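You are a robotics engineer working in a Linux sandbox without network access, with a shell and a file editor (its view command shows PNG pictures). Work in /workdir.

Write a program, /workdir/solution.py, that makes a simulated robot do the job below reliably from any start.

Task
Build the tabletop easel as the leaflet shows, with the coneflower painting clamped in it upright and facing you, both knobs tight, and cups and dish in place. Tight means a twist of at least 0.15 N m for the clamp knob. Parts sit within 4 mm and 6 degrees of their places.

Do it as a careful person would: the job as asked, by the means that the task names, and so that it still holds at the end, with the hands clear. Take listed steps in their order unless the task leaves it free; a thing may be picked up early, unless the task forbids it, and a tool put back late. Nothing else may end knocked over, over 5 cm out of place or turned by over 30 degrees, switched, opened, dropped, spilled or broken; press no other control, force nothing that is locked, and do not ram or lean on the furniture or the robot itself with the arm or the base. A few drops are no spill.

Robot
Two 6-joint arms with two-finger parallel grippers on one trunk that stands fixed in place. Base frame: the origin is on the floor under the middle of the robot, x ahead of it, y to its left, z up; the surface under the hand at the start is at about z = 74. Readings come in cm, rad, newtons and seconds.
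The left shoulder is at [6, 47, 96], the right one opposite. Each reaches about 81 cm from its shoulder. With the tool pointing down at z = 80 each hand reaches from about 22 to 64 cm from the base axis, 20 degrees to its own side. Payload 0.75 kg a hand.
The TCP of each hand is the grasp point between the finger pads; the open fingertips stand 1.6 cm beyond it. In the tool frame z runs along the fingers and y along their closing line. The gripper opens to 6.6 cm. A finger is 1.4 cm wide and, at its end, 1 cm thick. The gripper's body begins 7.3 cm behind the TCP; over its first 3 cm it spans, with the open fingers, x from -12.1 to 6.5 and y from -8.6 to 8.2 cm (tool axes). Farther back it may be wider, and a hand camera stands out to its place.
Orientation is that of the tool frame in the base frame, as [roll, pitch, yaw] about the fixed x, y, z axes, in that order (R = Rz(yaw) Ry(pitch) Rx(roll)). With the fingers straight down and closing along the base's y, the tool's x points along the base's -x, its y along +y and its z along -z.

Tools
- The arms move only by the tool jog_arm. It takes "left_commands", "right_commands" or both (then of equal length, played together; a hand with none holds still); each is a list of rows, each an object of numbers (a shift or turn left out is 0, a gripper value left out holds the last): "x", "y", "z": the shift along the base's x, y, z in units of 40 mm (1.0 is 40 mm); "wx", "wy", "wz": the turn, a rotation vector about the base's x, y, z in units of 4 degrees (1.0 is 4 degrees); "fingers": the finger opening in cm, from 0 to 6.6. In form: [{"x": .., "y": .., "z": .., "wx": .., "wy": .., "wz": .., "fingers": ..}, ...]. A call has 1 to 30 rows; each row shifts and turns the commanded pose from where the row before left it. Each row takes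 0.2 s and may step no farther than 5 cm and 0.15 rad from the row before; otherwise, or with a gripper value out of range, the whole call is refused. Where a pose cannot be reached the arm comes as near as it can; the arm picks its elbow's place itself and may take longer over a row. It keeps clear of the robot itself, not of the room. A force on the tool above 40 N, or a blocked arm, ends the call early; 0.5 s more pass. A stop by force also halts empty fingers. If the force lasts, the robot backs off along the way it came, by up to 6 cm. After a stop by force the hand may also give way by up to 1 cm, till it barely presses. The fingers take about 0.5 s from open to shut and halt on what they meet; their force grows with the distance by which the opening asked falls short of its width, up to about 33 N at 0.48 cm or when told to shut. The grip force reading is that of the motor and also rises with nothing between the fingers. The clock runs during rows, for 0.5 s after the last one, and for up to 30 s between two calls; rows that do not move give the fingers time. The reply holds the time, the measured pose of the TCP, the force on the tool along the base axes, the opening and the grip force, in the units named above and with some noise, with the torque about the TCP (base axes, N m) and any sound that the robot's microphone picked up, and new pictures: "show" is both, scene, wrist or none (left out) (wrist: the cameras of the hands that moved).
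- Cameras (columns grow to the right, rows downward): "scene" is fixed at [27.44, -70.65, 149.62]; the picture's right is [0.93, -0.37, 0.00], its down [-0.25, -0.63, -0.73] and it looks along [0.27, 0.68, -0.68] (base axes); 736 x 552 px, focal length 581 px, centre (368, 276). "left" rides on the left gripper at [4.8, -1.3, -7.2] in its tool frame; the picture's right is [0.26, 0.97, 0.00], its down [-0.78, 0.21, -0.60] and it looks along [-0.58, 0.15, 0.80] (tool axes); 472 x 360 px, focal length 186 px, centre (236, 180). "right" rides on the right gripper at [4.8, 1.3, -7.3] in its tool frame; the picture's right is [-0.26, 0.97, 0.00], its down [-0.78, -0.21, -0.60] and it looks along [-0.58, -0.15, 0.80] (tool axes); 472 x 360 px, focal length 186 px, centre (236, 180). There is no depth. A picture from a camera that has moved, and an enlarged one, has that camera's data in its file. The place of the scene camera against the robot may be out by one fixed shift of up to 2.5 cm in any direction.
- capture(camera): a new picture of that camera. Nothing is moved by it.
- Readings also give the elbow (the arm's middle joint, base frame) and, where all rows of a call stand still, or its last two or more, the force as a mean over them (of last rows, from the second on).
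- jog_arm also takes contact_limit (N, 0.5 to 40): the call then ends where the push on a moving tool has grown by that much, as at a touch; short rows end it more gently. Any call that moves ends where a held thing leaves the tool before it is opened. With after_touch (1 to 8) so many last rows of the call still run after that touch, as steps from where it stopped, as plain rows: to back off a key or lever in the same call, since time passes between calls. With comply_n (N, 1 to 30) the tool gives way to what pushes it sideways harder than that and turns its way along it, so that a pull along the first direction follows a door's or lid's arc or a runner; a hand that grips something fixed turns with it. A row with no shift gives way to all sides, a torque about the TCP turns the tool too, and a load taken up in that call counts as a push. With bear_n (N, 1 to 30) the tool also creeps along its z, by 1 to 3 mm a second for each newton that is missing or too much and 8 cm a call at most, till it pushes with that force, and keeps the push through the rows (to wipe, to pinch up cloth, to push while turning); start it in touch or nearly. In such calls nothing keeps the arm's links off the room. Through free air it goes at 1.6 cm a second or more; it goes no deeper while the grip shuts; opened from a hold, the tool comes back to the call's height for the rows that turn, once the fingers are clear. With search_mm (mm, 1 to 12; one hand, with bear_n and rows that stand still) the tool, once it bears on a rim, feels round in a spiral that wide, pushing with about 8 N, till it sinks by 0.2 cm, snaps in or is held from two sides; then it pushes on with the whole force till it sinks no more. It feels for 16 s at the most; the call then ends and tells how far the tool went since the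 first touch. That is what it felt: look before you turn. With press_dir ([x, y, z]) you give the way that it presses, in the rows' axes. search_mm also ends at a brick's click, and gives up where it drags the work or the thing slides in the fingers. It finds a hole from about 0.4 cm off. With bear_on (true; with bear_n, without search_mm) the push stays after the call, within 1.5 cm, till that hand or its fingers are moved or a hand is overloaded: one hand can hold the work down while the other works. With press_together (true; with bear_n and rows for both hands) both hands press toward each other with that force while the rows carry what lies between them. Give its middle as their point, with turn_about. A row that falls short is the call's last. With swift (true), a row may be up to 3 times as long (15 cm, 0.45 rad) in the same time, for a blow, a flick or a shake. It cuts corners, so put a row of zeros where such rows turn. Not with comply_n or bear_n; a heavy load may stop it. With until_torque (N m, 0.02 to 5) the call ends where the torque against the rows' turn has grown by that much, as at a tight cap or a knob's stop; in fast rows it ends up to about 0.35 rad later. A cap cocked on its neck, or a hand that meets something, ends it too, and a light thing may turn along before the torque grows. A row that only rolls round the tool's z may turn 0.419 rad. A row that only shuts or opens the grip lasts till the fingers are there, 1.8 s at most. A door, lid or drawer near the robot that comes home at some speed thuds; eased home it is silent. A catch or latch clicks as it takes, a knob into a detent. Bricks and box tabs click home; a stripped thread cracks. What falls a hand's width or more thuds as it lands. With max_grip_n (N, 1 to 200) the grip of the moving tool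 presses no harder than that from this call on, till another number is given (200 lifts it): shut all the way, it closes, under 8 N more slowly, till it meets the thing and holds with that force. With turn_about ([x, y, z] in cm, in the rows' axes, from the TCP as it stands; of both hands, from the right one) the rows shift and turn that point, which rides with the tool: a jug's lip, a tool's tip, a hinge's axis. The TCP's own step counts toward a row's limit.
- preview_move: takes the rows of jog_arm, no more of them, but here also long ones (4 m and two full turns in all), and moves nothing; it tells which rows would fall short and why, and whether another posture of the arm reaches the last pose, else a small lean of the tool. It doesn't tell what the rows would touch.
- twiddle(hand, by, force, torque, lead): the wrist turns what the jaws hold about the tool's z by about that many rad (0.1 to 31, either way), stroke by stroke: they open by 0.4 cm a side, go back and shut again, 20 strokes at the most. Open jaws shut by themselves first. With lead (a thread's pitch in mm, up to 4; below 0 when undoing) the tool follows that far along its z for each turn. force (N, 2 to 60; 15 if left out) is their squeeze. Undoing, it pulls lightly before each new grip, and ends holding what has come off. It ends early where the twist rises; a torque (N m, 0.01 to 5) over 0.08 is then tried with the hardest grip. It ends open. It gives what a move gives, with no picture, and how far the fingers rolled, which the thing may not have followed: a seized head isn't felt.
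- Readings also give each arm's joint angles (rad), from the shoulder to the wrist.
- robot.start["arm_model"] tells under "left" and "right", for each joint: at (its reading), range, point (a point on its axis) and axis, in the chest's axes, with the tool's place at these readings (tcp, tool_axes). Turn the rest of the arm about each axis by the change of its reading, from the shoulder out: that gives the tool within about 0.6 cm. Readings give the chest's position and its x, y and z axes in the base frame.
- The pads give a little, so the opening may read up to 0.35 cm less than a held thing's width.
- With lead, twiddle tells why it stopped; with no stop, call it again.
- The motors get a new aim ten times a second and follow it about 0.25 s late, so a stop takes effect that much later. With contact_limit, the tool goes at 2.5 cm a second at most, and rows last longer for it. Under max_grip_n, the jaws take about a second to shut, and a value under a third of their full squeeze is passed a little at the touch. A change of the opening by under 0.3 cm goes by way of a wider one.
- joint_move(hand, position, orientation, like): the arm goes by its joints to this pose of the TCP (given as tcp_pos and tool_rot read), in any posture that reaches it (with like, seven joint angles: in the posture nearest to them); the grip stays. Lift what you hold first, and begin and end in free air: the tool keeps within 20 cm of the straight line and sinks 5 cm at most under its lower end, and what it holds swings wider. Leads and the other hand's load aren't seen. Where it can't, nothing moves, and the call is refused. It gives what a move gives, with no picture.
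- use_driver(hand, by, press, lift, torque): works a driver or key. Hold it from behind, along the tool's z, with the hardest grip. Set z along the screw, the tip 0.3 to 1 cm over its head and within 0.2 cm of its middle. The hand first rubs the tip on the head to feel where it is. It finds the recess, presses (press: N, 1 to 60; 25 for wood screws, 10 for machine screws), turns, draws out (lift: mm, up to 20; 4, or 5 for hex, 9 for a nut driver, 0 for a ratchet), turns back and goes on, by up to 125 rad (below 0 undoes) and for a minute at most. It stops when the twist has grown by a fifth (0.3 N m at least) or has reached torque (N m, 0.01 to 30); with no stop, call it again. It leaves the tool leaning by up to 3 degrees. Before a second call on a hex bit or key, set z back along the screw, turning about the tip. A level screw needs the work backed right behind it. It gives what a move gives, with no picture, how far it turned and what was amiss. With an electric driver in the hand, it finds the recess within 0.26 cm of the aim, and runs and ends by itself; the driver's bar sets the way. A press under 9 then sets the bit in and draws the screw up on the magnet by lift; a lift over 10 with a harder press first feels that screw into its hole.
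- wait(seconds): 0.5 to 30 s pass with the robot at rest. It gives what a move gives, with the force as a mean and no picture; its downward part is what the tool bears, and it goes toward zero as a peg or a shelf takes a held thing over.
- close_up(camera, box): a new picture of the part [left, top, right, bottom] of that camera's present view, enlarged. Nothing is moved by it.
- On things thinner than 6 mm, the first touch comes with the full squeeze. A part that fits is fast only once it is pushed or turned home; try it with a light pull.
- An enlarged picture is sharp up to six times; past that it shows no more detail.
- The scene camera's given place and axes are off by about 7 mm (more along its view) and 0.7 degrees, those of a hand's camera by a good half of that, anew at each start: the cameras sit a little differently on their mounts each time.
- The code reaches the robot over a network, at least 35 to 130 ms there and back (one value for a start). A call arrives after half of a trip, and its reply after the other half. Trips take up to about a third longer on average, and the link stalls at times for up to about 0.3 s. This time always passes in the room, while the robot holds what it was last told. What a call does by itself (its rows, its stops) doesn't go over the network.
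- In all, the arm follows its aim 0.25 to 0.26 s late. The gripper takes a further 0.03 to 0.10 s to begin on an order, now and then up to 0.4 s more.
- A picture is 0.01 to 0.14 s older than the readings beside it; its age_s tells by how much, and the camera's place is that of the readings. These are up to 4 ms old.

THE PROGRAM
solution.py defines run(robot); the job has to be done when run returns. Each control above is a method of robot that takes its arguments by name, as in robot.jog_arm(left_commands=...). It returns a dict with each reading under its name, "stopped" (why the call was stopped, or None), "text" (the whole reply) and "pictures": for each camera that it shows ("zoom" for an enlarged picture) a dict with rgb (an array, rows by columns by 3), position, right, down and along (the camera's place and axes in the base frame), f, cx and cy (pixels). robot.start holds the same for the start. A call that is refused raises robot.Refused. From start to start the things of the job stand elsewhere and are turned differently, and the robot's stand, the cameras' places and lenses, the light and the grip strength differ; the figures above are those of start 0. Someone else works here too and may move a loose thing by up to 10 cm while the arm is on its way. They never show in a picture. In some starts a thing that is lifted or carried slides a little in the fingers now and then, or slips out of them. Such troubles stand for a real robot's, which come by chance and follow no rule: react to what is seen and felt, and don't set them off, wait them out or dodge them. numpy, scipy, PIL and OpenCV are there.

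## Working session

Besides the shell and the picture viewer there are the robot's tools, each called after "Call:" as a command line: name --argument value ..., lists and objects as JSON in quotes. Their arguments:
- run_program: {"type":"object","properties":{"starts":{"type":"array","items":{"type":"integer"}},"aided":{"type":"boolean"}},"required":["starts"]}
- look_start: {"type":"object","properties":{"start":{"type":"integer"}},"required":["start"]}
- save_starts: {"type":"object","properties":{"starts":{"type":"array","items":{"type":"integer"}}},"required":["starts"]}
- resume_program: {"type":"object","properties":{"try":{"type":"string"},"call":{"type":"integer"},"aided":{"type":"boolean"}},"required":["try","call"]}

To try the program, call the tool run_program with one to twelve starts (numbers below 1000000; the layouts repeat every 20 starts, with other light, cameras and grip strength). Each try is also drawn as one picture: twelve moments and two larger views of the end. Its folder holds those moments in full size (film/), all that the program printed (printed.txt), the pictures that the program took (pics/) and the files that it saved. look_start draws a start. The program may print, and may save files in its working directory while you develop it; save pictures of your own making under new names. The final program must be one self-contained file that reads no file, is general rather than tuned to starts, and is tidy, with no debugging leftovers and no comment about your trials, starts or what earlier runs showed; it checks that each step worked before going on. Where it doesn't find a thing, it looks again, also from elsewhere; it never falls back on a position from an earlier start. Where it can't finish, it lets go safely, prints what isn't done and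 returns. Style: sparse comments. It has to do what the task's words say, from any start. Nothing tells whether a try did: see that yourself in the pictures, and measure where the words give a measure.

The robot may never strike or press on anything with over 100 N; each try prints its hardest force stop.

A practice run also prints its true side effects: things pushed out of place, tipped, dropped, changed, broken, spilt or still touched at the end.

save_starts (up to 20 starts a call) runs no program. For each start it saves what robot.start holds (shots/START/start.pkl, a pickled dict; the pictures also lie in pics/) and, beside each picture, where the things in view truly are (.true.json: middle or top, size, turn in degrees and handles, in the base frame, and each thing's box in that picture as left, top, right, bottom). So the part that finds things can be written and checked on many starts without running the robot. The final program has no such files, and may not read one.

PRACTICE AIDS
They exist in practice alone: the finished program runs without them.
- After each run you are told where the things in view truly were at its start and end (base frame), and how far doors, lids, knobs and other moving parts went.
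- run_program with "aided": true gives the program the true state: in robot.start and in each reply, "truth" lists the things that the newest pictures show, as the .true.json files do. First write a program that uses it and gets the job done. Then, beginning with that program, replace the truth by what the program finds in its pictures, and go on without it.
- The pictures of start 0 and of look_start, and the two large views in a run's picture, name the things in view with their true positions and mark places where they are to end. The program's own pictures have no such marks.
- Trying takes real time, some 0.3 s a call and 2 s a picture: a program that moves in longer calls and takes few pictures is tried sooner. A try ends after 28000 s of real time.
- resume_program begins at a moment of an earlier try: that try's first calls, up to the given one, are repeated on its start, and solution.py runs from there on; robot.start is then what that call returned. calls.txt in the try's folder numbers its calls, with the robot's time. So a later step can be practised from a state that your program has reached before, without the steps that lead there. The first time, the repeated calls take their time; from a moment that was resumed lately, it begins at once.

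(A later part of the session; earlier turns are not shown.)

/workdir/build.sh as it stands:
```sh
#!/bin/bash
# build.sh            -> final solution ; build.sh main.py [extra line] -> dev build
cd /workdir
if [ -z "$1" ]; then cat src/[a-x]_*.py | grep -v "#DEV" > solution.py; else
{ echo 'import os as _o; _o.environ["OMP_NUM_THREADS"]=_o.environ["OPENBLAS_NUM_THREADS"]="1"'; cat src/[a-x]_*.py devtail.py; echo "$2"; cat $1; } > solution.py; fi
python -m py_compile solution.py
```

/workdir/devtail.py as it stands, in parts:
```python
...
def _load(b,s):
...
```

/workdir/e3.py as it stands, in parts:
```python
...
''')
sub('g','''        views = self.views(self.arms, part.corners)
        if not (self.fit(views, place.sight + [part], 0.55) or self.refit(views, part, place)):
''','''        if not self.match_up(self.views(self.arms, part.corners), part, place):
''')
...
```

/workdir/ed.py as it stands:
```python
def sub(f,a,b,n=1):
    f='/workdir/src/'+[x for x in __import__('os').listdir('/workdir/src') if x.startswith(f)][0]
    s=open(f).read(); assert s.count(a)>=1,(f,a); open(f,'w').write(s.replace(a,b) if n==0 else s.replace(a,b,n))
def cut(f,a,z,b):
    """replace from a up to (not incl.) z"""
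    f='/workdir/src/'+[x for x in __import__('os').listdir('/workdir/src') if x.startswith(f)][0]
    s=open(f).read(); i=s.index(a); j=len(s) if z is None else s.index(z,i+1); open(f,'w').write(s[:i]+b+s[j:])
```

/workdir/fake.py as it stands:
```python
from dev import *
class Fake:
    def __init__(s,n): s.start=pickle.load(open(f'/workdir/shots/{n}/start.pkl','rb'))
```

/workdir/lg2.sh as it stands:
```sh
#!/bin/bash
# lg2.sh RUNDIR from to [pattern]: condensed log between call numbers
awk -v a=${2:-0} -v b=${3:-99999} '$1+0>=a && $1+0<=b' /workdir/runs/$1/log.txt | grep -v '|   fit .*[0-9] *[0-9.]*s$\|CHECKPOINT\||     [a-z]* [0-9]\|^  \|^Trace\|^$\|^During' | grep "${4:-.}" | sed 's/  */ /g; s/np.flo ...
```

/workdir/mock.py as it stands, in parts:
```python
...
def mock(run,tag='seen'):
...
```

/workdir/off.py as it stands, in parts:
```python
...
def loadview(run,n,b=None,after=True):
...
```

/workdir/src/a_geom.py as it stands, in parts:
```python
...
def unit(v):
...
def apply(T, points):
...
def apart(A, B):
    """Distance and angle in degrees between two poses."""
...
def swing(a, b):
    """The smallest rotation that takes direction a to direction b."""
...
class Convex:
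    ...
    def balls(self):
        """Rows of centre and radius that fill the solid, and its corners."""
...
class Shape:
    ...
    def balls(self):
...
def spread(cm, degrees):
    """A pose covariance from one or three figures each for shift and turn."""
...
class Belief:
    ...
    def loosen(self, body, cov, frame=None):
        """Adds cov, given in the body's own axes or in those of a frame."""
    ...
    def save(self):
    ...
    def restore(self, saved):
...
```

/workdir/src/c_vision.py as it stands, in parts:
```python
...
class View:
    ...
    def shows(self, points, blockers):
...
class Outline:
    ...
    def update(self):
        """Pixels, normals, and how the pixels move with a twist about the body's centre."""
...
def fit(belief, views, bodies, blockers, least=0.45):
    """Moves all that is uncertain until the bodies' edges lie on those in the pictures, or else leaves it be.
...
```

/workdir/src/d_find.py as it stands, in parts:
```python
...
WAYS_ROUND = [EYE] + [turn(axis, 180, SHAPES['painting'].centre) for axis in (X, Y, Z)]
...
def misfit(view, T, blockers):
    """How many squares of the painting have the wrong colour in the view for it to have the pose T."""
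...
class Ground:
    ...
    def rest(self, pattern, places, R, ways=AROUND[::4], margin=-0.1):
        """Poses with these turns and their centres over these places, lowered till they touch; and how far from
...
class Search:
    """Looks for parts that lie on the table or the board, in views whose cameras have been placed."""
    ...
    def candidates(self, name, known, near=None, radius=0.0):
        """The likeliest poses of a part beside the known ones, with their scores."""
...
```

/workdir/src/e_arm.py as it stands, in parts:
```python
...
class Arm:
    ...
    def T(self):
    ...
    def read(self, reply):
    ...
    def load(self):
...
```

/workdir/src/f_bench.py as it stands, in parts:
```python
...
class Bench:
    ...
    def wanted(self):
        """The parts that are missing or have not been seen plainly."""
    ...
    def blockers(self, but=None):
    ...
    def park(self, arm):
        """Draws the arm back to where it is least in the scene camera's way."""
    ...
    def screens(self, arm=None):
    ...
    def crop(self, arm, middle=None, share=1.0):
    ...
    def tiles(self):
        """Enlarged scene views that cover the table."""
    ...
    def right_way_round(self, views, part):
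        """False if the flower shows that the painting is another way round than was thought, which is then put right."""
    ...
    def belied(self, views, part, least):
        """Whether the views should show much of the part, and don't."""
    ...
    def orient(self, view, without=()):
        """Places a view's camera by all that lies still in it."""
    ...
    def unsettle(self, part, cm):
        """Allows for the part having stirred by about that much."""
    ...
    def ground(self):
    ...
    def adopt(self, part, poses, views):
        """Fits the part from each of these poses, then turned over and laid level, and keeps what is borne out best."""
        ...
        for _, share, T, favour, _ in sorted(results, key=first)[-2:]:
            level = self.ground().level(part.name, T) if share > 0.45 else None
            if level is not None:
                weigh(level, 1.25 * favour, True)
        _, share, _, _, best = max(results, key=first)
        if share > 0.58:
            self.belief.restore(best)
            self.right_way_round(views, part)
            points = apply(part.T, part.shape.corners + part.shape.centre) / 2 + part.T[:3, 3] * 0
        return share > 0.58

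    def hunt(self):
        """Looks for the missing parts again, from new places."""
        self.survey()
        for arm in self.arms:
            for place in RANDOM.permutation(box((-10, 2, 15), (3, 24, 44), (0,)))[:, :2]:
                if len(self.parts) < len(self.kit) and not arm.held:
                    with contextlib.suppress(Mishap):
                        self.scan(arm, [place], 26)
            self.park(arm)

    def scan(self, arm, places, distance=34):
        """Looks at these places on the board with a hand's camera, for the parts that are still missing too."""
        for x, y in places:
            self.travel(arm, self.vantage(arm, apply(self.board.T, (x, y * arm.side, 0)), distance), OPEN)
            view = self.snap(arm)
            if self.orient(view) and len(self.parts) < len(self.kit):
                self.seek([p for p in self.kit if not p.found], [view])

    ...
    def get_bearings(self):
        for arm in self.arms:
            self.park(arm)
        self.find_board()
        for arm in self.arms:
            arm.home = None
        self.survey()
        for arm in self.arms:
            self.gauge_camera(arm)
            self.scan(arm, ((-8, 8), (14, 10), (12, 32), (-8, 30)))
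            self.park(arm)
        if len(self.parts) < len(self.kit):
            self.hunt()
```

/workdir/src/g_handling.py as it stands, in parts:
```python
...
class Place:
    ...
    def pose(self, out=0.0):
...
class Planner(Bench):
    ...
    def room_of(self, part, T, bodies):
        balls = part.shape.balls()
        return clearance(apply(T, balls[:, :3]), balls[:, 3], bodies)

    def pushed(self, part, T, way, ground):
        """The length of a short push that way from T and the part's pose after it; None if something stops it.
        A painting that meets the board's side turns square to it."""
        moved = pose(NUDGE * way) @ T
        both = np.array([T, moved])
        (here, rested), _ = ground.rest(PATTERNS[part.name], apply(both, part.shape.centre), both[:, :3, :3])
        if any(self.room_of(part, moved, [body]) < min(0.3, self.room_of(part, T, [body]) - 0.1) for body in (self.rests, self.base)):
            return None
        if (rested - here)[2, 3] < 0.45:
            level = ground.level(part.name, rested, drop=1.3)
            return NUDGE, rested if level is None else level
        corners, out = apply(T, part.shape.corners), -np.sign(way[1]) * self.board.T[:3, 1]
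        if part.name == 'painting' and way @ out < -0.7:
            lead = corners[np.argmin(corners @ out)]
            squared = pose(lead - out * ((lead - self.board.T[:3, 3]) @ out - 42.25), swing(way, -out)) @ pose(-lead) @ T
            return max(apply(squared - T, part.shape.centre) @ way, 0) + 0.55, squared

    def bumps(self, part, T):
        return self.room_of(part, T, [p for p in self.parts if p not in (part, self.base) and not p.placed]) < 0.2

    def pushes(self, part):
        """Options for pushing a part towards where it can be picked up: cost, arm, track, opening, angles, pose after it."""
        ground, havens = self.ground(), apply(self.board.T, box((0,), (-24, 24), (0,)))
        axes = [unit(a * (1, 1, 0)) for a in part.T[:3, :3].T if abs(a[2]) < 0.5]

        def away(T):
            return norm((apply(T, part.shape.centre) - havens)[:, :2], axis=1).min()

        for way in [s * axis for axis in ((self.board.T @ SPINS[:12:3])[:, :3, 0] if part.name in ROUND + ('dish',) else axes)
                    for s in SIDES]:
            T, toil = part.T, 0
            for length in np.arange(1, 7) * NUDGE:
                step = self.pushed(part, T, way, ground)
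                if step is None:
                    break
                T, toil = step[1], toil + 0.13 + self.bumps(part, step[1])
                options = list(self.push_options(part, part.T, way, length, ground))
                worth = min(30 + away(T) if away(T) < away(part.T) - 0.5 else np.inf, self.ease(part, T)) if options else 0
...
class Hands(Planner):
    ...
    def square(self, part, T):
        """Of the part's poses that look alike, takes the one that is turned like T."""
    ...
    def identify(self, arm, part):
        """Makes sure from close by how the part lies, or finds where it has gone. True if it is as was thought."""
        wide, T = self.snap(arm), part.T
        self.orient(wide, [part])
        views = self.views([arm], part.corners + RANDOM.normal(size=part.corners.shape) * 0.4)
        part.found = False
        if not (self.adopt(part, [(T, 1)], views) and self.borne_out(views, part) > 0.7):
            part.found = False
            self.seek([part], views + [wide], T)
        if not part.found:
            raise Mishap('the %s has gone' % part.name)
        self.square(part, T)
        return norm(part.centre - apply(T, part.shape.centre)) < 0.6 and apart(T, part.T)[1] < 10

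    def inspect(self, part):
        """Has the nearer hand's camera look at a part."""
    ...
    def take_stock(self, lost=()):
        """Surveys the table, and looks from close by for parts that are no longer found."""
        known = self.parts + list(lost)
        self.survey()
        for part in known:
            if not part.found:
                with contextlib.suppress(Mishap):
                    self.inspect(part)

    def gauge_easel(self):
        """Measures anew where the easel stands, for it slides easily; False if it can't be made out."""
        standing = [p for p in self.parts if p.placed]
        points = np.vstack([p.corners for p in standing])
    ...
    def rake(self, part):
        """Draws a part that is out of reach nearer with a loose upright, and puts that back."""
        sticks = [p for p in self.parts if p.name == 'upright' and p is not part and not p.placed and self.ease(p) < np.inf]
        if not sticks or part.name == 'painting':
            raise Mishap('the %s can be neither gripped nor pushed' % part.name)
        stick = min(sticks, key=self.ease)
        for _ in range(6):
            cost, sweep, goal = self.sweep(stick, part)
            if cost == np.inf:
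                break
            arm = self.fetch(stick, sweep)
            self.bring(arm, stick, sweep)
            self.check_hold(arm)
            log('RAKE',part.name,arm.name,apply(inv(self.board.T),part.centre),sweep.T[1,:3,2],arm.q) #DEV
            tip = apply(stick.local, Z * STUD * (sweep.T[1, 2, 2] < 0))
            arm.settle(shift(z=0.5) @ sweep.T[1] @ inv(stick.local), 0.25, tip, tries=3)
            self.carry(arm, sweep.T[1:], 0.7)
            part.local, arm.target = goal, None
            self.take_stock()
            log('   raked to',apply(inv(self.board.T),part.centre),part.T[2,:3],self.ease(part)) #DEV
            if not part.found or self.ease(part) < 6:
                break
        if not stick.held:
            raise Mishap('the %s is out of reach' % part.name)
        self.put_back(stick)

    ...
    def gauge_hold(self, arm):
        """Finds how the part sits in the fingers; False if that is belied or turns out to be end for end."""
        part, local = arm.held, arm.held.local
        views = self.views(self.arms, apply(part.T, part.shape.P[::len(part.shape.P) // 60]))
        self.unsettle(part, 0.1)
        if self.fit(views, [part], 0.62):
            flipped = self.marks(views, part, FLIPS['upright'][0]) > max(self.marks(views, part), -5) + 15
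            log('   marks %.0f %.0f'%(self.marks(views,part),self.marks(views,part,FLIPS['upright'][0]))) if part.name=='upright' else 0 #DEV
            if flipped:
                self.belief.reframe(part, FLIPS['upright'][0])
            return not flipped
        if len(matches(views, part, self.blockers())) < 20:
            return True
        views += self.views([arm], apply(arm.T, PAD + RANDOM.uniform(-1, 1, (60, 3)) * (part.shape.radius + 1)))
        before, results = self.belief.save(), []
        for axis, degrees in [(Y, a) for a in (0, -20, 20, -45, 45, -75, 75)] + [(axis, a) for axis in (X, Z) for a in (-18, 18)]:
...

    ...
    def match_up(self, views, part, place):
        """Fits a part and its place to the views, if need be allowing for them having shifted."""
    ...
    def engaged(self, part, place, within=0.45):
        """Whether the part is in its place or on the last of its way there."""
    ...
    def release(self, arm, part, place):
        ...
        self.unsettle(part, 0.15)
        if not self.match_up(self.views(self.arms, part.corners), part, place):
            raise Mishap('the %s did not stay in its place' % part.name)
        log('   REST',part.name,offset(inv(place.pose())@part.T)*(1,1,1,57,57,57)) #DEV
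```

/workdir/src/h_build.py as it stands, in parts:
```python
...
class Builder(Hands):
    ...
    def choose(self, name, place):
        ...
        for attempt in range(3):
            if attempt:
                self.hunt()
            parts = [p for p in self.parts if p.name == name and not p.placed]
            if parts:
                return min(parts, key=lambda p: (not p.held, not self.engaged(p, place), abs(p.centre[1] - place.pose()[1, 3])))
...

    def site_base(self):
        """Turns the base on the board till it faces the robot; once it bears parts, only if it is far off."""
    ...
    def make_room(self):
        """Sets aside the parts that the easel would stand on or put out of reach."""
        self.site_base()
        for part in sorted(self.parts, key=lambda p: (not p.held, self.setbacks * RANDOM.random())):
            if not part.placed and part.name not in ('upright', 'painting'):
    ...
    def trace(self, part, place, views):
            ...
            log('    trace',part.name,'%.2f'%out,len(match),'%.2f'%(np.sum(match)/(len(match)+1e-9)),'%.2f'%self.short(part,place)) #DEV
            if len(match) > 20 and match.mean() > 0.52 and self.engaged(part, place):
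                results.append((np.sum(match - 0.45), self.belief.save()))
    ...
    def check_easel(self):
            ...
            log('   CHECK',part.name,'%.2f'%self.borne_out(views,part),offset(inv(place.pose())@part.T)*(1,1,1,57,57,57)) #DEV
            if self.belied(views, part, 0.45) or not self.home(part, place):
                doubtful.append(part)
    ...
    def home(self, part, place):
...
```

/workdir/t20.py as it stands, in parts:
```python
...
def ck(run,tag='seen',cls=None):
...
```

```bash
cd /workdir; cat > t22.py <<'E'
from ed import *
cut('f','''            points = apply(part.T, part.shape.corners + part.shape.centre)''','''    def hunt(self):''','''            balls = part.shape.balls()
            points = apply(part.T, balls[balls[:, 3] > 0, :3])
            shown = np.any([view.shows(points, self.blockers(part)[1:]) for view in views], 0).mean()
            part.plain = share > 0.72 and shown > 0.5
            log('   adopted',part.name,'%.2f %.2f'%(share,shown),'' if part.plain else 'DOUBT') #DEV
        return share > 0.58

    def seek(self, parts, views, last=None):
        """Looks for these parts in the views: everywhere, or round the pose in which one was last known.
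        A doubtful find gives way only to a plain one."""
        def known():
            return [p for p in self.parts if p is not self.base or not p.placed]

        search = Search(views, self.board, self.leaflet, self.ground(), known())
        for part in parts:
            before, doubtful, part.found = self.belief.save(), part.found, False
            for _ in range(2):
                poses, scores = search.candidates(part.name, known(), None if last is None else apply(last, part.shape.centre), 14)
                likely = [(T, s) for T, s in zip(poses, scores) if s > max(0.65 * scores[0], 0.12)]
                if self.adopt(part, likely + ([] if last is None else [(last, max(scores[0], 0.12))]), views):
                    sight = unit(part.centre - views[0].camera.T[:3, 3])
                    self.belief.loosen(part, spread((0, 0, 0.05 if part.level else 0.35), 0), pose(part.centre, swing(Z, sight)))
                    break
            if doubtful and part in self.wanted:
                self.belief.restore(before)

    def recheck(self, parts, views):
        """Gives up those of the parts that the views belie, and looks for all that are wanted."""
        for part in parts:
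            if part.found and part.parent is None and not part.placed:
                self.unsettle(part, 0.1)
                self.fit(views, [part], 0.55)
                part.found = not self.belied(views, part, 0.55)
        if self.wanted:
            self.seek(self.wanted, views)

    def survey(self):
        """Checks that the loose parts lie where they were thought to, and finds those that don't."""
        for arm in self.arms:
            self.park(arm)
        views = self.tiles()
        for view in views:
            self.orient(view)
        self.recheck(self.kit, views)

''')
sub('f',"                if len(self.parts) < len(self.kit) and not arm.held:","                if self.wanted and not arm.held:")
sub('f','''            if self.orient(view) and len(self.parts) < len(self.kit):
                self.seek([p for p in self.kit if not p.found], [view])''','''            if self.orient(view):
                self.recheck(self.wanted, [view])''')
sub('f','''        if len(self.parts) < len(self.kit):
            self.hunt()''','''        if self.wanted:
            self.hunt()''')
sub('f','''Looks for the missing parts again, from new places.''','''Looks for the wanted parts again, from new places.''')
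sub('f','''for the parts that are still missing too.''','''for the parts that are still wanted too.''')
sub('g','''        self.square(part, T)
        return norm(part.centre - apply(T, part.shape.centre)) < 0.6 and apart(T, part.T)[1] < 10''','''        self.square(part, T)
        confirmed = norm(part.centre - apply(T, part.shape.centre)) < 0.6 and apart(T, part.T)[1] < 10
        part.plain = part.plain or confirmed
        return confirmed''')
sub('g','''                    self.inspect(part)

    def gauge_easel''','''                    self.inspect(part)
        if len(self.parts) < len(self.kit):
            self.hunt()

    def gauge_easel''')
sub('g',"            return not flipped\n","            return not flipped and self.right_way_round(views, part)\n")
sub('g',"or turns out to be end for end","or it turns out to be another way round")
sub('g','''        if not self.match_up(self.views(self.arms, part.corners), part, place):
            raise''','''        views = self.views(self.arms, part.corners)
        if not (self.match_up(views, part, place) and self.right_way_round(views, part)):
            raise''')
sub('h',"if p.name == name and not p.placed]\n            if parts:","if p.name == name and not p.placed and (p.plain or attempt)]\n            if parts:")
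sub('h',"match.mean() > 0.52 and self.engaged(part, place):","match.mean() > 0.52 and self.right_way_round(views, part) and self.engaged(part, place):")
sub('h',"if self.belied(views, part, 0.45) or not self.home(part, place):","if self.belied(views, part, 0.45) or not (self.right_way_round(views, part) and self.home(part, place)):")
E
python t22.py; cat dev.py | head -20; cat > t44.py <<'E'
exec(open("off.py").read())
log=lambda *a: None
for s in (1010,1011,1012,1014,1015,1017,1018,1021,1019):
    run='runs/033_start%d'%s
    L=[l for l in open(run+'/log.txt') if '|   fit' in l and 'painting 0' in l and 'REJECT' not in l]
    sets=sorted(set(tuple(int(x) for x in l.split('[')[1].split(']')[0].split(',')) for l in L))
    b=None; out=[]
    for ns in sets:
        vs=[]
        for n in ns:
            b,v=loadview(run,n,b); vs.append(v)
        p=b.kit[3]
        if p.found: out.append('%d:%s'%(ns[0],'/'.join(str(sum(misfit(v,p.T@T,b.blockers(p)) for v in vs)) for T in WAYS_ROUND[:3])))
    print(s,' '.join(out))
E
python t44.py
```

```text
import os
os.environ["OMP_NUM_THREADS"]=os.environ["OPENBLAS_NUM_THREADS"]="1"
import pickle,json,sys,os,glob,time
for f in sorted(glob.glob('/workdir/src/[a-x]_*.py')): exec(compile(open(f).read(),f,'exec'))
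from mont import mont
np.set_printoptions(precision=3,suppress=True,linewidth=160)
def draw(view,bodies,blockers=(),scale=1,gap=3):
    im=cv2.resize(np.ascontiguousarray(view.rgb[...,::-1]).astype(np.uint8),None,fx=scale,fy=scale,interpolation=cv2.INTER_CUBIC)
    for k,b in enumerate(bodies):
        uv=Outline(view,b,blockers,gap,2000).uv
        col=[(0,255,0),(255,255,0),(255,0,255),(255,0,0),(0,255,255)][k%5]
        for p in (uv+.5)*scale-.5: im[int(round(p[1])),int(round(p[0]))]=col; im[min(int(round(p[1]))+1,im.shape[0]-1),int(round(p[0]))]=col
    return im
1010 6:19/99/104 60:19/99/104 455:24/112/116 458:27/111/117 468:6/56/57 474:39/107/115
1011 6:16/110/113 65:16/110/113 484:19/113/113 487:25/113/111 494:3/55/56 500:40/103/112
1012 7:21/144/148 49:21/144/148 58:22/145/147 67:22/145/147 76:22/145/147 85:22/145/147 94:22/145/147 103:22/145/147 112:22/145/147 121:22/145/147 321:22/145/147 581:25/109/113 584:33/111/117 590:4/54/55 598:37/106/114
1014 8:13/53/56 474:22/104/116 478:19/94/107 487:12/50/59 490:17/97/108 499:9/44/52 501:14/64/61 507:28/108/120 510:27/98/116 524:7/53/56 528:0/0/54 533:0/0/54 536:0/0/54 544:0/0/55 550:21/84/97
1015 8:7/55/58 452:19/111/113 455:25/113/115 461:4/54/59 467:29/111/121
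1017 5:8/108/114 318:11/109/113 322:14/97/104 332:12/89/102 335:10/106/112 342:18/110/112 345:22/110/110 359:19/57/52 363:8/54/53 366:9/55/54 369:9/55/54 379:9/55/54 384:24/106/122
1018 8:23/75/80 64:23/75/80 366:23/75/80 492:25/113/119 496:27/107/115 505:27/99/114 509:29/104/115 519:24/99/114 523:26/100/115 538:24/99/116 541:22/67/67 548:29/109/117 551:30/104/112 565:5/53/58 569:0/0/55 574:0/0/0 577:0/0/0 587:0/0/0 591:21/89/109
1021 8:22/149/154 147:20/151/154 497:15/113/119 501:16/67/77 514:12/58/60 518:11/59/66 530:12/59/67 530:24/112/123 534:12/59/67 544:13/56/61 548:9/73/81 558:13/73/76 562:15/91/107 575:15/76/88 578:9/57/54 584:17/108/121 587:21/101/110 599:6/56/55 603:0/0/0 608:0/0/0 611:0/0/47 618:0/0/0 623:15/60/67
1019 6:104/12/118 114:104/12/118 148:104/12/118 493:103/13/116 497:94/17/110 512:100/17/113 516:103/14/111 529:98/14/110 533:102/13/113 546:100/14/113 550:98/17/108 558:95/17/108 562:97/17/110 573:51/7/58 575:104/12/118 583:105/21/117 586:95/23/113 599:53/8/55 604:0/0/52 608:0/0/52 611:0/0/52 622:0/0/55 627:110/19/112
```

```bash
cd /workdir; cat > t45.py <<'E'
exec(open("off.py").read())
def log(*a):
    if 'adopted' in str(a[0]): OUT.append('%s %s%s'%(a[1],a[2],'?' if a[3] else ''))
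for s in map(int,sys.argv[1:]):
    run='runs/033_start%d'%s
    lines=open(run+'/log.txt').read().split('CHECKPOINT seen')[0].split('\n')
    ors=[(int(l.split()[0]),int(l.split('[')[1].split(']')[0])) for l in lines if '|   fit' in l and ('many' in l or 'board+rests' in l) and ',' not in l.split(']')[0]]
    first_=[n for c,n in ors if c==ors[0][0]]; scans=[n for c,n in ors if c!=ors[0][0]]
    b=None; vs=[]; t=time.time()
    for n in first_: b,v=loadview(run,n,b); vs.append(v)
    for v in vs: v.screens=b.screens()
    for p in b.kit: p.found=p.plain=False
    OUT=[]; b.recheck(b.kit,vs); print(s,'survey:',', '.join(OUT),'| wanted',[p.name for p in b.wanted],'%.0fs'%(time.time()-t))
    for n in scans:
        if not b.wanted: break
        keep=[dict(vars(p)) for p in b.kit]
        b,v=loadview(run,n,b)
        for p,k in zip(b.kit,keep): vars(p).update(k)
        OUT=[]; b.recheck(b.wanted,[v]); print('   scan',n,', '.join(OUT),'| wanted',[(p.name,p.found) for p in b.wanted])
    mine=[(p.name,p.centre) for p in b.kit if p.found]
    _load(b,pickle.load(open(run+'/ck_seen.pkl','rb')))
    print('   differs:',[(n,c.round(1)) for n,c in mine if min(norm(c-p.centre) for p in b.kit if p.name==n)>0.8])
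E
(python t45.py 1026 1010 1011 1012 1014 > v/o1.txt 2>&1 &  python t45.py 1015 1017 1018 1019 1021 > v/o2.txt 2>&1; wait); cat v/o1.txt v/o2.txt | cut -c1-330
```

```text
1026 survey: base 0.73 0.76, upright 0.90 0.90, upright 0.61 0.90?, painting 0.75 1.00, clamp 0.90 0.49?, rail 0.83 1.00, dish 0.85 1.00, cup 0.88 1.00, cup 0.77 1.00, knob 0.91 1.00, knob 0.98 1.00, peg 0.86 1.00, peg 0.89 1.00 | wanted ['upright', 'clamp', 'ledge'] 30s
   scan 17 upright 0.75 1.00 | wanted [('clamp', True), ('ledge', False)]
   scan 19  | wanted [('clamp', True), ('ledge', False)]
   scan 21  | wanted [('clamp', True), ('ledge', False)]
   scan 23  | wanted [('clamp', True), ('ledge', False)]
   scan 34 clamp 0.79 1.00, ledge 0.84 1.00 | wanted []
   differs: [('ledge', array([ 32.7, -13.3,  76.2]))]
1010 survey: base 0.73 1.00, upright 0.84 1.00, upright 0.82 1.00, painting 0.86 1.00, clamp 0.92 1.00, ledge 0.79 1.00, rail 0.83 1.00, dish 0.76 1.00, cup 0.83 1.00, cup 0.80 1.00, knob 0.97 1.00, knob 0.91 1.00, peg 0.78 1.00, peg 0.71 1.00? | wanted ['peg'] 18s
   scan 17  | wanted [('peg', True)]
   scan 19  | wanted [('peg', True)]
   scan 21 peg 0.73 1.00 | wanted []
   differs: []
1011 survey: base 0.82 1.00, upright 0.89 1.00, upright 0.86 1.00, painting 0.77 1.00, clamp 0.91 1.00, ledge 0.92 1.00, rail 0.90 1.00, dish 0.85 1.00, cup 0.73 1.00, cup 0.78 1.00, knob 0.81 1.00, knob 0.93 1.00, peg 0.79 1.00, peg 0.89 1.00 | wanted [] 27s
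   differs: []
1012 survey: base 0.83 1.00, upright 0.91 1.00, upright 0.87 1.00, painting 0.74 1.00, clamp 0.93 1.00, ledge 0.93 1.00, rail 0.89 1.00, dish 0.87 1.00, cup 0.76 1.00, cup 0.73 1.00, knob 0.88 1.00, knob 0.81 1.00, peg 0.86 1.00, peg 0.85 1.00 | wanted [] 30s
   differs: []
1014 survey: base 0.84 1.00, upright 0.88 1.00, upright 0.91 1.00, painting 0.68 1.00?, clamp 0.88 1.00, ledge 0.80 1.00, rail 0.91 1.00, dish 0.71 1.00?, cup 0.85 1.00, cup 0.74 1.00, knob 0.94 0.46?, knob 0.68 1.00?, peg 0.85 1.00, peg 0.81 1.00 | wanted ['painting', 'dish', 'knob', 'knob'] 26s
   scan 19 painting 0.81 1.00, dish 0.63 0.50?, knob 0.89 1.00 | wanted [('dish', True), ('knob', True)]
   scan 21 dish 0.65 0.90?, knob 0.69 1.00? | wanted [('dish', True), ('knob', True)]
   scan 23 dish 0.63 0.00? | wanted [('dish', True), ('knob', True)]
   scan 25 dish 0.63 0.25? | wanted [('dish', True), ('knob', True)]
   scan 36 dish 0.69 0.45?, knob 0.74 1.00 | wanted [('dish', True)]
   scan 38 dish 0.75 1.00 | wanted []
   differs: []
1015 survey: base 0.84 1.00, upright 0.88 1.00, upright 0.91 1.00, painting 0.76 1.00, clamp 0.89 1.00, ledge 0.79 1.00, rail 0.80 1.00, dish 0.74 1.00, cup 0.69 1.00?, cup 0.75 1.00, knob 0.98 1.00, knob 0.97 1.00, peg 0.89 1.00, peg 0.88 1.00 | wanted ['cup'] 27s
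   scan 18  | wanted [('cup', True)]
   scan 20 cup 0.60 1.00? | wanted [('cup', True)]
   scan 22 cup 0.60 1.00? | wanted [('cup', True)]
   scan 24 cup 0.67 1.00? | wanted [('cup', True)]
   scan 35 cup 0.75 0.50? | wanted [('cup', True)]
   scan 37  | wanted [('cup', True)]
   scan 39  | wanted [('cup', True)]
   scan 41  | wanted [('cup', True)]
   differs: []
1017 survey: base 0.82 1.00, upright 0.93 1.00, upright 0.90 1.00, painting 0.86 1.00, clamp 0.85 1.00, ledge 0.93 1.00, rail 0.81 1.00, dish 0.84 1.00, cup 0.72 1.00?, cup 0.67 1.00?, knob 0.86 1.00, knob 0.85 1.00, peg 0.80 1.00, peg 0.79 1.00 | wanted ['cup', 'cup'] 23s
   scan 17 cup 0.79 1.00, cup 0.66 1.00? | wanted [('cup', True)]
   scan 19 cup 0.68 1.00? | wanted [('cup', True)]
   scan 21 cup 0.63 1.00? | wanted [('cup', True)]
   scan 23  | wanted [('cup', True)]
   scan 32 cup 0.69 1.00? | wanted [('cup', True)]
   scan 34  | wanted [('cup', True)]
   scan 36  | wanted [('cup', True)]
   scan 38  | wanted [('cup', True)]
   differs: []
1018 survey: base 0.81 1.00, upright 0.87 1.00, upright 0.83 1.00, painting 0.82 1.00, clamp 0.91 1.00, ledge 0.92 1.00, rail 0.89 1.00, dish 0.85 1.00, cup 0.77 1.00, cup 0.82 1.00, knob 0.93 1.00, knob 0.95 1.00, peg 0.85 1.00, peg 0.84 1.00 | wanted [] 24s
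   differs: []
1019 survey: base 0.84 1.00, upright 0.91 1.00, upright 0.89 1.00, painting 0.88 1.00, clamp 0.94 1.00, ledge 0.88 1.00, rail 0.81 1.00, dish 0.71 1.00?, cup 0.75 1.00, cup 0.78 1.00, knob 0.94 1.00, knob 0.95 1.00, peg 0.85 1.00, peg 0.68 1.00? | wanted ['dish', 'peg'] 30s
   scan 19 peg 0.64 0.60? | wanted [('dish', True), ('peg', True)]
   scan 21 dish 0.59 0.25? | wanted [('dish', True), ('peg', True)]
   scan 23 dish 0.93 0.00? | wanted [('dish', True), ('peg', True)]
   scan 25  | wanted [('dish', True), ('peg', True)]
   scan 34  | wanted [('dish', True), ('peg', True)]
   scan 36 dish 0.82 0.80, peg 0.61 1.00? | wanted [('peg', True)]
   scan 38 peg 0.64 1.00? | wanted [('peg', True)]
   scan 40  | wanted [('peg', True)]
   differs: []
1021 survey: base 0.81 1.00, upright 0.89 1.00, upright 0.89 1.00, painting 0.83 0.98, clamp 0.86 1.00, ledge 0.87 1.00, rail 0.85 1.00, dish 0.87 1.00, cup 0.75 1.00, cup 0.79 1.00, knob 0.92 1.00, knob 0.92 1.00, peg 0.80 1.00, peg 0.78 1.00 | wanted [] 25s
   differs: [('dish', array([ 71.8, -11.7,  74.7]))]
```

```bash
cd /workdir; W=170 ./lg2.sh 033_start1012 40 66; W=170 ./lg2.sh 033_start1012 127 135; W=170 ./lg2.sh 033_start1012 255 372 | grep -v "sight\|CHECK"; cat t20.py | head -50
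```

```text
46 112| ASIDE peg
46 112| PLAN peg [('inf', 'l', 'NoneType'), ('inf', 'r', 'NoneType')]
46 112| MISHAP no way was found to bring the peg to its place
55 143| EASEL 0.83 [-5.65 0.05] -0.0
55 143| ASIDE peg
55 143| PLAN peg [('inf', 'l', 'NoneType'), ('inf', 'r', 'NoneType')]
55 143| MISHAP no way was found to bring the peg to its place
64 174| EASEL 0.83 [-5.65 0.05] -0.0
64 174| ASIDE peg
64 174| PLAN peg [('inf', 'l', 'NoneType'), ('inf', 'r', 'NoneType')]
64 174| MISHAP no way was found to bring the peg to its place
127 380| EASEL 0.83 [-5.66 0.04] -0.0
127 380| ASIDE peg
127 380| PLAN peg [('inf', 'l', 'NoneType'), ('inf', 'r', 'NoneType')]
127 380| MISHAP no way was found to bring the peg to its place
128 380| EASEL 0.85 [-5.66 0.04] -0.0
128 380| STEP upright 1
128 380| PLAN upright [('3.4', 'l', 'NoneType'), ('inf', 'r', 'NoneType')]
128 380| hold left [ 0. 0. 12.] z [1. 0. 0.] y [0. 1. 0.] q [-0.7 0.62 1.37 -0.09 1.15 -0.75]
267 621| closing, off by [0. 0.03 0.2 ] [12. -6.6 -5.5]
268 622| gap 1.27 for 1.40
271 624| PLAN peg [('1.7', 'l', 'NoneType')]
271 624| hold left [-0.34 0.01 0.5 ] z [-0.46 0.01 -0.89] y [-0.01 -1. 0. ] q [-0.54 0.97 0.91 -0.54 0.89 0.9 ]
301 666| entered to 0.85 [ 0.04 -0.04] [-5.8 8.4 2.4]
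302 669| push to -0.15: 0.01 [ 0.05 -0.13] [-7. 10.4 3.6]
308 674| place share 0.53 1113
309 674| EASEL 0.85 [-5.62 0.03] -0.4
309 674| REST peg [ 0.08 -0.16 0.06 -6.19 -7.96 -1.4 ]
309 674| MISHAP the peg is not home
317 698| EASEL 0.86 [-5.62 0.03] -0.5
319 698| trace peg 0.00 205 0.69 0.13
319 698| trace peg 0.57 204 0.69 0.14
319 698| trace peg 1.13 238 0.21 0.87
319 698| trace peg 1.70 311 0.22 1.72
319 698| REVIEW peg [-0.08 0.01 0.13 -0.72 -3.44 -0.21]
327 706| EASEL 0.85 [-5.62 0.03] -0.5
327 706| STEP peg 1
328 706| EASEL 0.85 [-5.62 0.03] -0.5
328 706| STEP peg -1
328 706| PLAN peg [('3.6', 'l', 'NoneType'), ('inf', 'r', 'NoneType')]
328 706| hold left [0. 0. 0.85] z [-0.68 0.18 -0.71] y [-0.26 -0.97 -0. ] q [-0.46 0.8 1.28 -1.04 0.86 1.61]
337 729| closing, off by [-0.06 -0.09 -0.06] [-12.6 7.3 4.2]
338 730| gap 1.23 for 1.40
341 732| PLAN peg [('2.0', 'l', 'NoneType')]
341 732| hold left [-0.27 0.06 0.83] z [-0.63 0.16 -0.76] y [-0.23 -0.97 -0. ] q [-0.52 0.97 1.04 -0.99 0.91 1.53]
370 774| entered to 0.19 [ 0.22 -0.3 ] [-9.3 17.6 1. ]
exec(open("off.py").read())
def ck(run,tag='seen',cls=None):
    s=pickle.load(open(f'runs/{run}/ck_{tag}.pkl','rb')); b=(cls or Builder)(Fake(int(run.split('start')[1])%20)); _load(b,s); return b
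_log=log
def log(*a): pass
def why(b,p,pl):
    h=all_holds(p.name)
    return ' '.join('%s pick %d goal %d'%(a.name,np.isfinite(b.approaches(a,p,h)[0].min(1)).sum(),np.isfinite(b.deliveries(a,p,h,pl)[0].min(1)).sum()) for a in b.arms)
def virtual(b):
    def pick(arm,p,G,w,q): arm.held=p; arm.width=w; p.parent=arm.hand; p.local=inv(G); print(arm.name[0],end='')
    def down(arm,p,s): arm.held=None; p.parent=None; p.local=s.T; print('_'+p.name[:3],end=' ')
    def over(arm,p,G,w,*a): arm.held=None; print('>',end=''); pick(arm.other,p,G,w,0)
    def shove(p):
        o=min((b.nudges if p.name=="painting" else b.pushes)(p),key=first,default=[np.inf])
        if o[0]==np.inf: return b.rake(p)
        print('[push %s %.0f %s]'%(p.name,o[0],(o[-1]-p.T)[:2,3].round(0)),end=''); p.local=o[-1]
    b.pick,b.set_down,b.hand_over,b.shove,b.inspect=pick,down,over,shove,lambda p:0; b.gauge_easel=lambda:True; b.deepen=lambda a,p:0; b.take_stock=lambda *a:0
def play(b):
    t=time.time(); virtual(b); b.base.local=b.board.T@shift(-5.65,0,0); b.base.placed=True
    try: b.make_room()
    except Mishap as e: print('\n  FAIL room',e)
    for name,side in ORDER:
        pl=b.place(name,side); p=b.choose(name,pl); print(' ',name[:3],end=':')
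        try: b.free(p); b.fetch(p,pl)
        except Mishap as e: print('\n  FAIL',name,side,p.centre.round(1),'up',p.T[2,:3].round(2),why(b,p,pl),e)
        p.parent=None; p.local=pl.pose(); p.placed=True; b.arms[0].held=b.arms[1].held=None
    print(' %.0fs'%(time.time()-t))
if __name__=='__main__':
    for run in sys.argv[1:]:
        b=ck(run); print('==',run,b.board.T[:2,3],[p.name for p in b.kit if not p.found]); play(b)
```

```bash
cd /workdir; grep "dish" runs/033_start1021/log.txt | grep -v "|   fit" | awk '$1+0<=150' | cut -c1-150 | head -30; cat > t22.py <<'E'
from ed import *
sub('f','''        """Looks for the wanted parts again, from new places."""
        self.survey()
''','''        """Looks for the wanted parts from new places."""
''')
sub('f','''        if self.wanted:
            self.hunt()''','')
cut('g','''        """Surveys the table, and looks from close by''','''    def gauge_easel''','''        """Surveys the table, looks from close by at the parts that are doubtful or no longer found, and hunts for the rest."""
        known = self.parts + list(lost)
        self.survey()
        for part in self.wanted:
            if part.found or part in known:
                with contextlib.suppress(Mishap):
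                    self.inspect(part)
        self.hunt()

''')
sub('h','''            if attempt:
                self.hunt()''','''            if attempt:
                self.take_stock()''')
sub('h','''                self.hunt()
                continue''','''                self.take_stock()
                continue''')
sub('h','''        self.site_base()
        for part in sorted(''','''        if self.wanted:
            self.take_stock()
        self.site_base()
        for part in sorted(''')
E
python t22.py; tail -16 src/f_bench.py; grep -n "hunt()" src/*.py; cat mock.py | head -60
```

```text
11 21|     dish 0.43 339 0.78 113 [0.07 0.13 0.99] [ 71.3 -12.1  75.5] 0
11 21|     dish 0.42 339 0.78 112 [-0.07 -0.13  0.99] [ 71.3 -12.1  75.4] 0
11 21|     dish 0.29 163 0.92 77 [-0.03  0.2  -0.98] [ 71.2 -12.2  75.7] 0
11 21|     dish 0.34 159 0.94 77 [ 0.02 -0.2  -0.98] [ 71.3 -12.1  75.5] 0
43 106| ASIDE dish
43 106| PLAN dish [('10.9', 'r', 'Spot'), ('10.9', 'r', 'Spot'), ('10.9', 'r', 'Spot')]
48 125|     dish 1.00 344 0.77 110 [0.03 0.16 0.99] [ 71.1 -12.2  75.6] 0
48 125|     dish 0.80 193 0.95 96 [ 0.03 -0.19 -0.98] [ 71.1 -12.2  75.6] 0
60 139| PLAN dish [('7.9', 'r', 'Spot'), ('7.9', 'r', 'Spot'), ('7.9', 'r', 'Spot')]
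72 158|     dish 1.00 540 0.77 175 [ 0.03 -0.01  1.  ] [ 40.1 -22.9  76.1] 0
72 158|     dish 0.80 292 0.87 122 [-0.01 -0.01 -1.  ] [ 40.1 -22.9  76.1] 0
72 158|     dish 1.00 292 0.73 82 [-0.  0. -1.] [ 40.1 -22.9  76. ] 0
72 158|     dish 1.25 544 0.73 154 [ 0. -0.  1.] [ 40.1 -22.9  76. ] 0
            view = self.snap(arm)
            view.screens = arm.tips
            fit(self.belief, [view], arm.tips, [])

    def get_bearings(self):
        for arm in self.arms:
            self.park(arm)
        self.find_board()
        for arm in self.arms:
            arm.home = None
        self.survey()
        for arm in self.arms:
            self.gauge_camera(arm)
            self.scan(arm, ((-8, 8), (14, 10), (12, 32), (-8, 30)))
            self.park(arm)

src/g_handling.py:568:        self.hunt()
# kinematic smoke test: perfect tracking, stubbed vision
exec(open("t20.py").read().split("if __name__")[0])
log=_log
def checkpoint(*a): pass
class Mock:
    class Refused(Exception): pass
    truth=None
    def __init__(s,b):
        s.b=b; s.start=b.robot.start; s.t=0; s.want=0; s.fail=None
        s.cmd={a.name:joint_frames(a.aim)[6] for a in b.arms}; s.q={a.name:a.q.copy() for a in b.arms}; s.gap={a.name:a.gap for a in b.arms}; s.tw=0
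    def jog_arm(s,**k):
        out={'stopped':None,'text':''}; _CALLS[0]+=1
        for a in s.b.arms:
            rows=k.get(a.name+'_commands')
            if rows:
                assert len(rows)<=30
                for r in rows:
                    assert np.all(np.isfinite(list(r.values())))
                    assert norm([r.get(c,0) for c in 'xyz'])*4<=5 and norm([r.get('w'+c,0) for c in 'xyz'])*4*DEG<=.15
                    s.t+=.2
                    if 'fingers' in r: s.gap[a.name]=r['fingers'] if r['fingers']>0 else (a.width-.1 if a.held else s.want)
                s.t+=.6
                if any(len(r)>1 for r in rows):
                    q=a.aim-sag(a.aim); s.q[a.name]=s.q[a.name]+np.sign(q-s.q[a.name])*np.maximum(np.abs(q-s.q[a.name])-PLAY,0)
            q=s.q[a.name]; T=a.root@joint_frames(q)[6]
            out.update({a.name+'_tcp_pos':T[:3,3],a.name+'_tool_rot':Rotation.from_matrix(T[:3,:3]).as_euler('xyz'),a.name+'_joint angles':np.insert(q*a.signs,2,0),a.name+'_finger_gap':s.gap[a.name],a.name+'_force':[0,0,0],a.name+'_wrist_torque':[0,0,0]})
        out['time_s']=_CALLS[1]=s.t
        return out
class V:
    def __init__(s,c): s.camera=c; s.call=0
def fit(belief,views,bodies,blockers,least=0.45): return 0.9,100
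def matches(views,body,blockers): return np.full(80,.9)
def mock(run,tag='seen'):
    b=ck(run,tag); m=Mock(b); b.robot=m
    for a in b.arms: a.robot=m
    b.crop=lambda arm,*a:V(arm.camera if arm else b.camera)
    def seek(parts,views,last=None):
        for p in parts: p.found=True
    b.seek=seek
    b.adopt=lambda p,poses,views:setattr(p,'found',True) or True
    co=b.close_on
    def close_on(arm,p,G,w):
        m.want=w-.1; co(arm,p,G,w); m.want=0
        if p.name=='painting' and arm.other.gap>1: p.local=shift(z=.3)@p.local
    b.close_on=close_on
    st=b.stroke
    def stroke(arm,track,knob,gripping):
        m.want=2.6; t=st(arm,track,knob,gripping); m.want=0
        s=min(b.short(knob,b.place('knob',sd)) for sd in SIDES)
        if gripping and s>0: knob.local=knob.local@shift(z=-min(s+1e-3,.034))
        return .6 if gripping and s<=0 else .2
    b.stroke=stroke
    pk=b.poke
    def poke(peg,place): pk(peg,place); peg.local=inv(b.base.T)@place.pose()
    b.poke=poke
    b.get_bearings=lambda:None
    return b
if __name__=='__main__':
    for run in sys.argv[1:]:
        b=mock(run); t=time.time(); print(b.build()); 
```

```bash
cd /workdir; python - <<'E'
from PIL import Image
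import glob
ims=[]
for s in (1011,1014,1015,1017,1018,1026):
    f=sorted(glob.glob(f'runs/033_start{s}/film/11_*'))[0]
    im=Image.open(f); w,h=im.size
    ims.append(im.crop((int(w*.3),int(h*.2),int(w*.7),int(h*.8))).resize((470,440),Image.LANCZOS))
o=Image.new('RGB',(1410,880))
for i,im in enumerate(ims): o.paste(im,((i%3)*470,(i//3)*440))
o.save('v/a.png')
E
for s in 1010 1011 1012 1014 1015 1017 1018 1019 1021; do echo "$s: $(grep CHECK\  runs/033_start$s/log.txt | tail -13 | sed 's/.*CHECK //; s/[][]//g' | awk '{m=0; for(i=3;i<=5;i++){v=$i<0?-$i:$i; if(v>m)m=v}; a=0; for(i=6;i<=(($1=="peg"||$1=="knob"||$1=="cup")?7:8);i++){v=$i<0?-$i:$i; if(v>a)a=v}; printf "%s %.2f/%.0f ", substr($1,1,3), m, a}')"; done; grep -h "HEIGHT\|STROKE" runs/033_start1012/log.txt | sed 's/.*STROKE \([A-Za-z]*\).*twist/\1/; s/.*HEIGHT \([-0-9.]*\).*/\nH \1/' | tr '\n' ' '
```

```text
1010: upr 0.03/0 upr 0.07/1 peg 0.02/3 peg 0.05/2 led 0.11/5 pai 0.12/4 cla 0.02/3 rai 0.11/1 kno 0.03/1 kno 0.03/1 dis 0.11/1 cup 0.07/0 cup 0.05/0 
1011: upr 0.02/1 upr 0.06/1 peg 0.02/5 peg 0.04/4 led 0.14/5 pai 0.15/3 cla 0.05/4 rai 0.08/0 kno 0.04/1 kno 0.05/2 dis 0.09/2 cup 0.11/0 cup 0.06/0 
1012: upr 0.04/1 upr 0.03/1 peg 0.03/3 peg 0.07/4 led 0.14/5 pai 0.12/4 cla 0.03/4 rai 0.11/1 kno 0.12/1 kno 0.14/3 dis 0.02/2 cup 0.26/0 cup 0.04/0 
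1014: upr 0.05/2 upr 0.04/1 peg 0.04/4 peg 0.07/4 led 0.13/5 pai 0.16/4 cla 0.02/3 rai 0.02/1 kno 0.05/1 kno 0.06/1 dis 0.07/2 cup 0.12/1 cup 0.08/0 
1015: upr 0.02/1 upr 0.27/2 peg 0.06/3 peg 0.27/2 led 0.25/5 pai 0.13/3 cla 0.13/4 rai 0.13/0 kno 0.05/1 kno 0.06/1 dis 0.08/2 cup 0.08/1 cup 0.06/0 
1017: upr 0.04/2 upr 0.02/1 peg 0.05/2 peg 0.06/4 led 0.14/5 pai 0.15/4 cla 0.09/4 rai 0.11/0 kno 0.02/1 kno 0.06/0 dis 0.05/1 cup 0.06/0 cup 0.07/0 
1018: upr 0.03/1 upr 0.11/0 peg 0.06/2 peg 0.09/4 led 0.16/5 pai 0.14/3 cla 0.03/3 rai 0.08/0 kno 0.02/1 kno 0.02/2 dis 0.05/1 cup 0.07/0 cup 0.03/0 
1019: upr 0.03/0 upr 0.04/0 peg 0.04/3 peg 0.06/3 led 0.12/4 pai 0.29/4 cla 0.15/3 rai 0.20/1 kno 0.11/2 kno 0.11/1 dis 0.10/1 cup 0.10/1 cup 0.08/0 
1021: upr 0.07/0 upr 0.08/0 peg 0.09/3 peg 0.10/2 led 0.17/5 pai 0.18/4 cla 0.08/3 rai 0.07/0 kno 0.06/2 kno 0.08/2 dis 0.08/0 cup 0.11/0 cup 0.07/0 
 H 0.584 True 0.34 True 0.34 True 0.35  H 0.493 True 0.37 True 0.36 True 0.34  H 0.395 True 0.34 True 0.33 True 0.37  H 0.302 True 0.38 True 0.39 True 0.41  H 0.223 True 0.38 True 0.39 True 0.35  H 0.124 False 0.35 False 0.33 True 0.36 True 0.37 True 0.58  H 0.026 True 0.87 True 0.81  H 0.545 True 0.41 True 0.32 True 0.32  H 0.465 True 0.34 True 0.43 True 0.38  H 0.369 True 0.36 True 0.35 True 0.39  H 0.283 True 0.39 True 0.32 True 0.35  H 0.168 False 0.30 False 0.34 True 0.34 True 0.35 True 0.35  H 0.064 True 0.34 True 0.34 True 0.50  H -0.023 True 0.57 True 0.67 
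```

View /workdir/v/a.png

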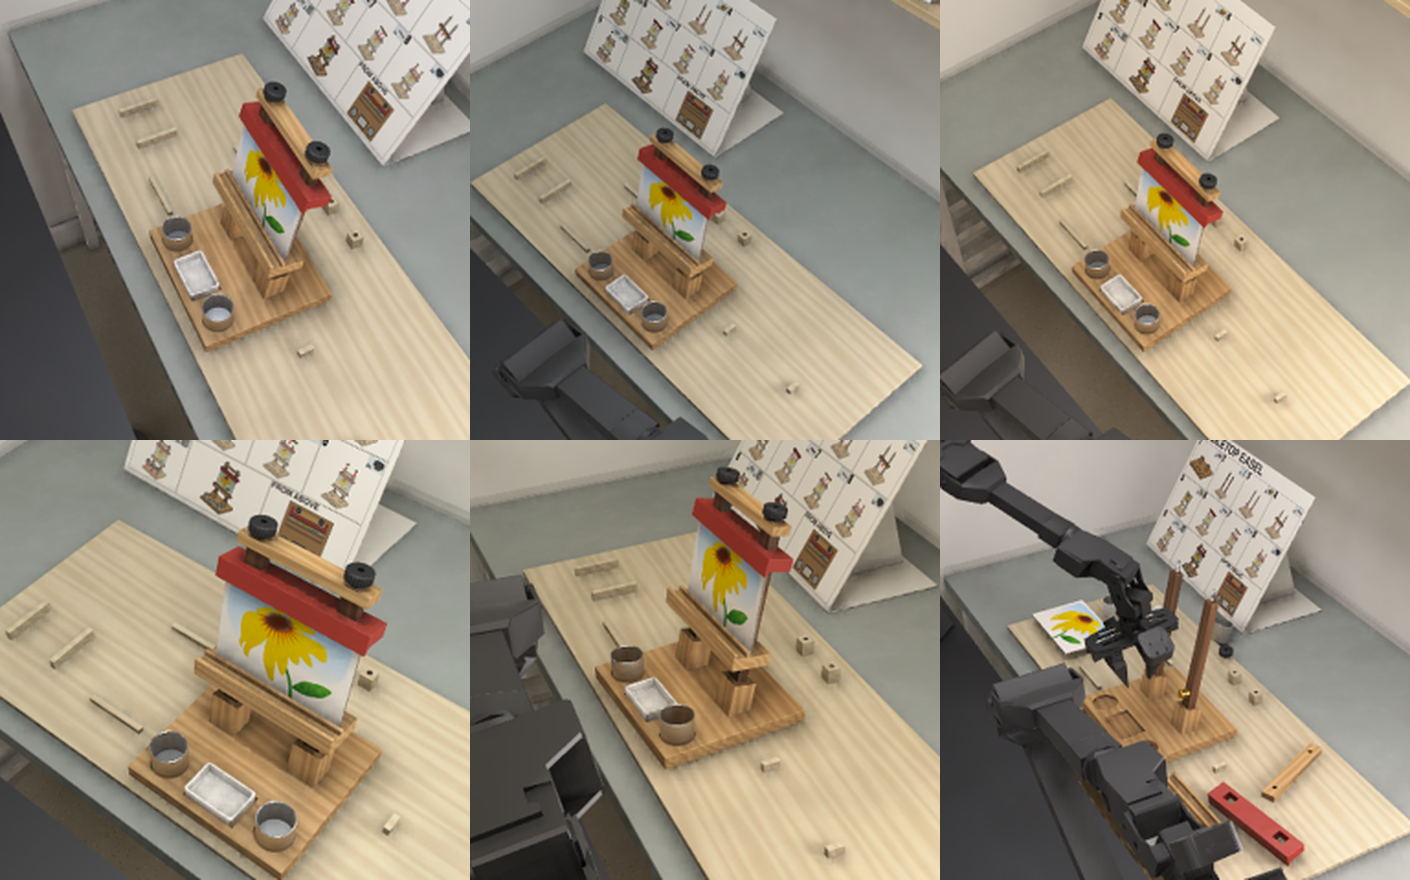

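```bash
cd /workdir; python - <<'E'
s=open('mock.py').read()
s=s.replace("def mock(run,tag='seen'):\n    b=ck(run,tag);","def misfit(*a): return 0\ndef mock(run,tag='seen'):\n    b=ck(run,tag); [setattr(p,'plain',i!=9) for i,p in enumerate(b.kit)];")
open('mock.py','w').write(s)
E
(timeout 280 python mock.py 033_start1010 > v/o1.txt 2>&1 &) ; ./build.sh; python -m pyflakes solution.py 2>&1 | head; python - <<'E'
import ast,builtins,re
src=open('/workdir/solution.py').read(); t=ast.parse(src)
names={n.id for n in ast.walk(t) if isinstance(n,ast.Name) and isinstance(n.ctx,ast.Load)}
defd={n.id for n in ast.walk(t) if isinstance(n,ast.Name) and isinstance(n.ctx,ast.Store)}|{n.name for n in ast.walk(t) if isinstance(n,(ast.FunctionDef,ast.ClassDef))}|{a.arg for a in ast.walk(t) if isinstance(a,ast.arg)}|{(a.asname or a.name) for a in ast.walk(t) if isinstance(a,ast.alias)}|{h.name for h in ast.walk(t) if isinstance(h,ast.ExceptHandler)}
print('undefined',names-defd-set(dir(builtins)))
attrs={n.attr for n in ast.walk(t) if isinstance(n,ast.Attribute)}
print('unused',[d for d in defd if d and d not in names and d not in attrs])
print(len(src.split('\n')),'lines; longest',max(map(len,src.split('\n'))))
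E
cat exp11.py; sleep 150; tail -5 v/o1.txt | cut -c1-200
```

```text
python3.13: No module named pyflakes
undefined set()
unused ['_', 'on_level', 'freeze']
2904 lines; longest 145

_run=run
def run(robot): guarded(lambda:_run(_Robot(robot)))
438 1257|     trace peg 1.13 80 0.90 1.13
438 1257|     trace peg 1.70 80 0.90 1.70
438 1257|    REVIEW peg [0. 0. 0. 0. 0. 0.]
peg True
cpu 82.8350236415863 sim 1266.6000000001209
```

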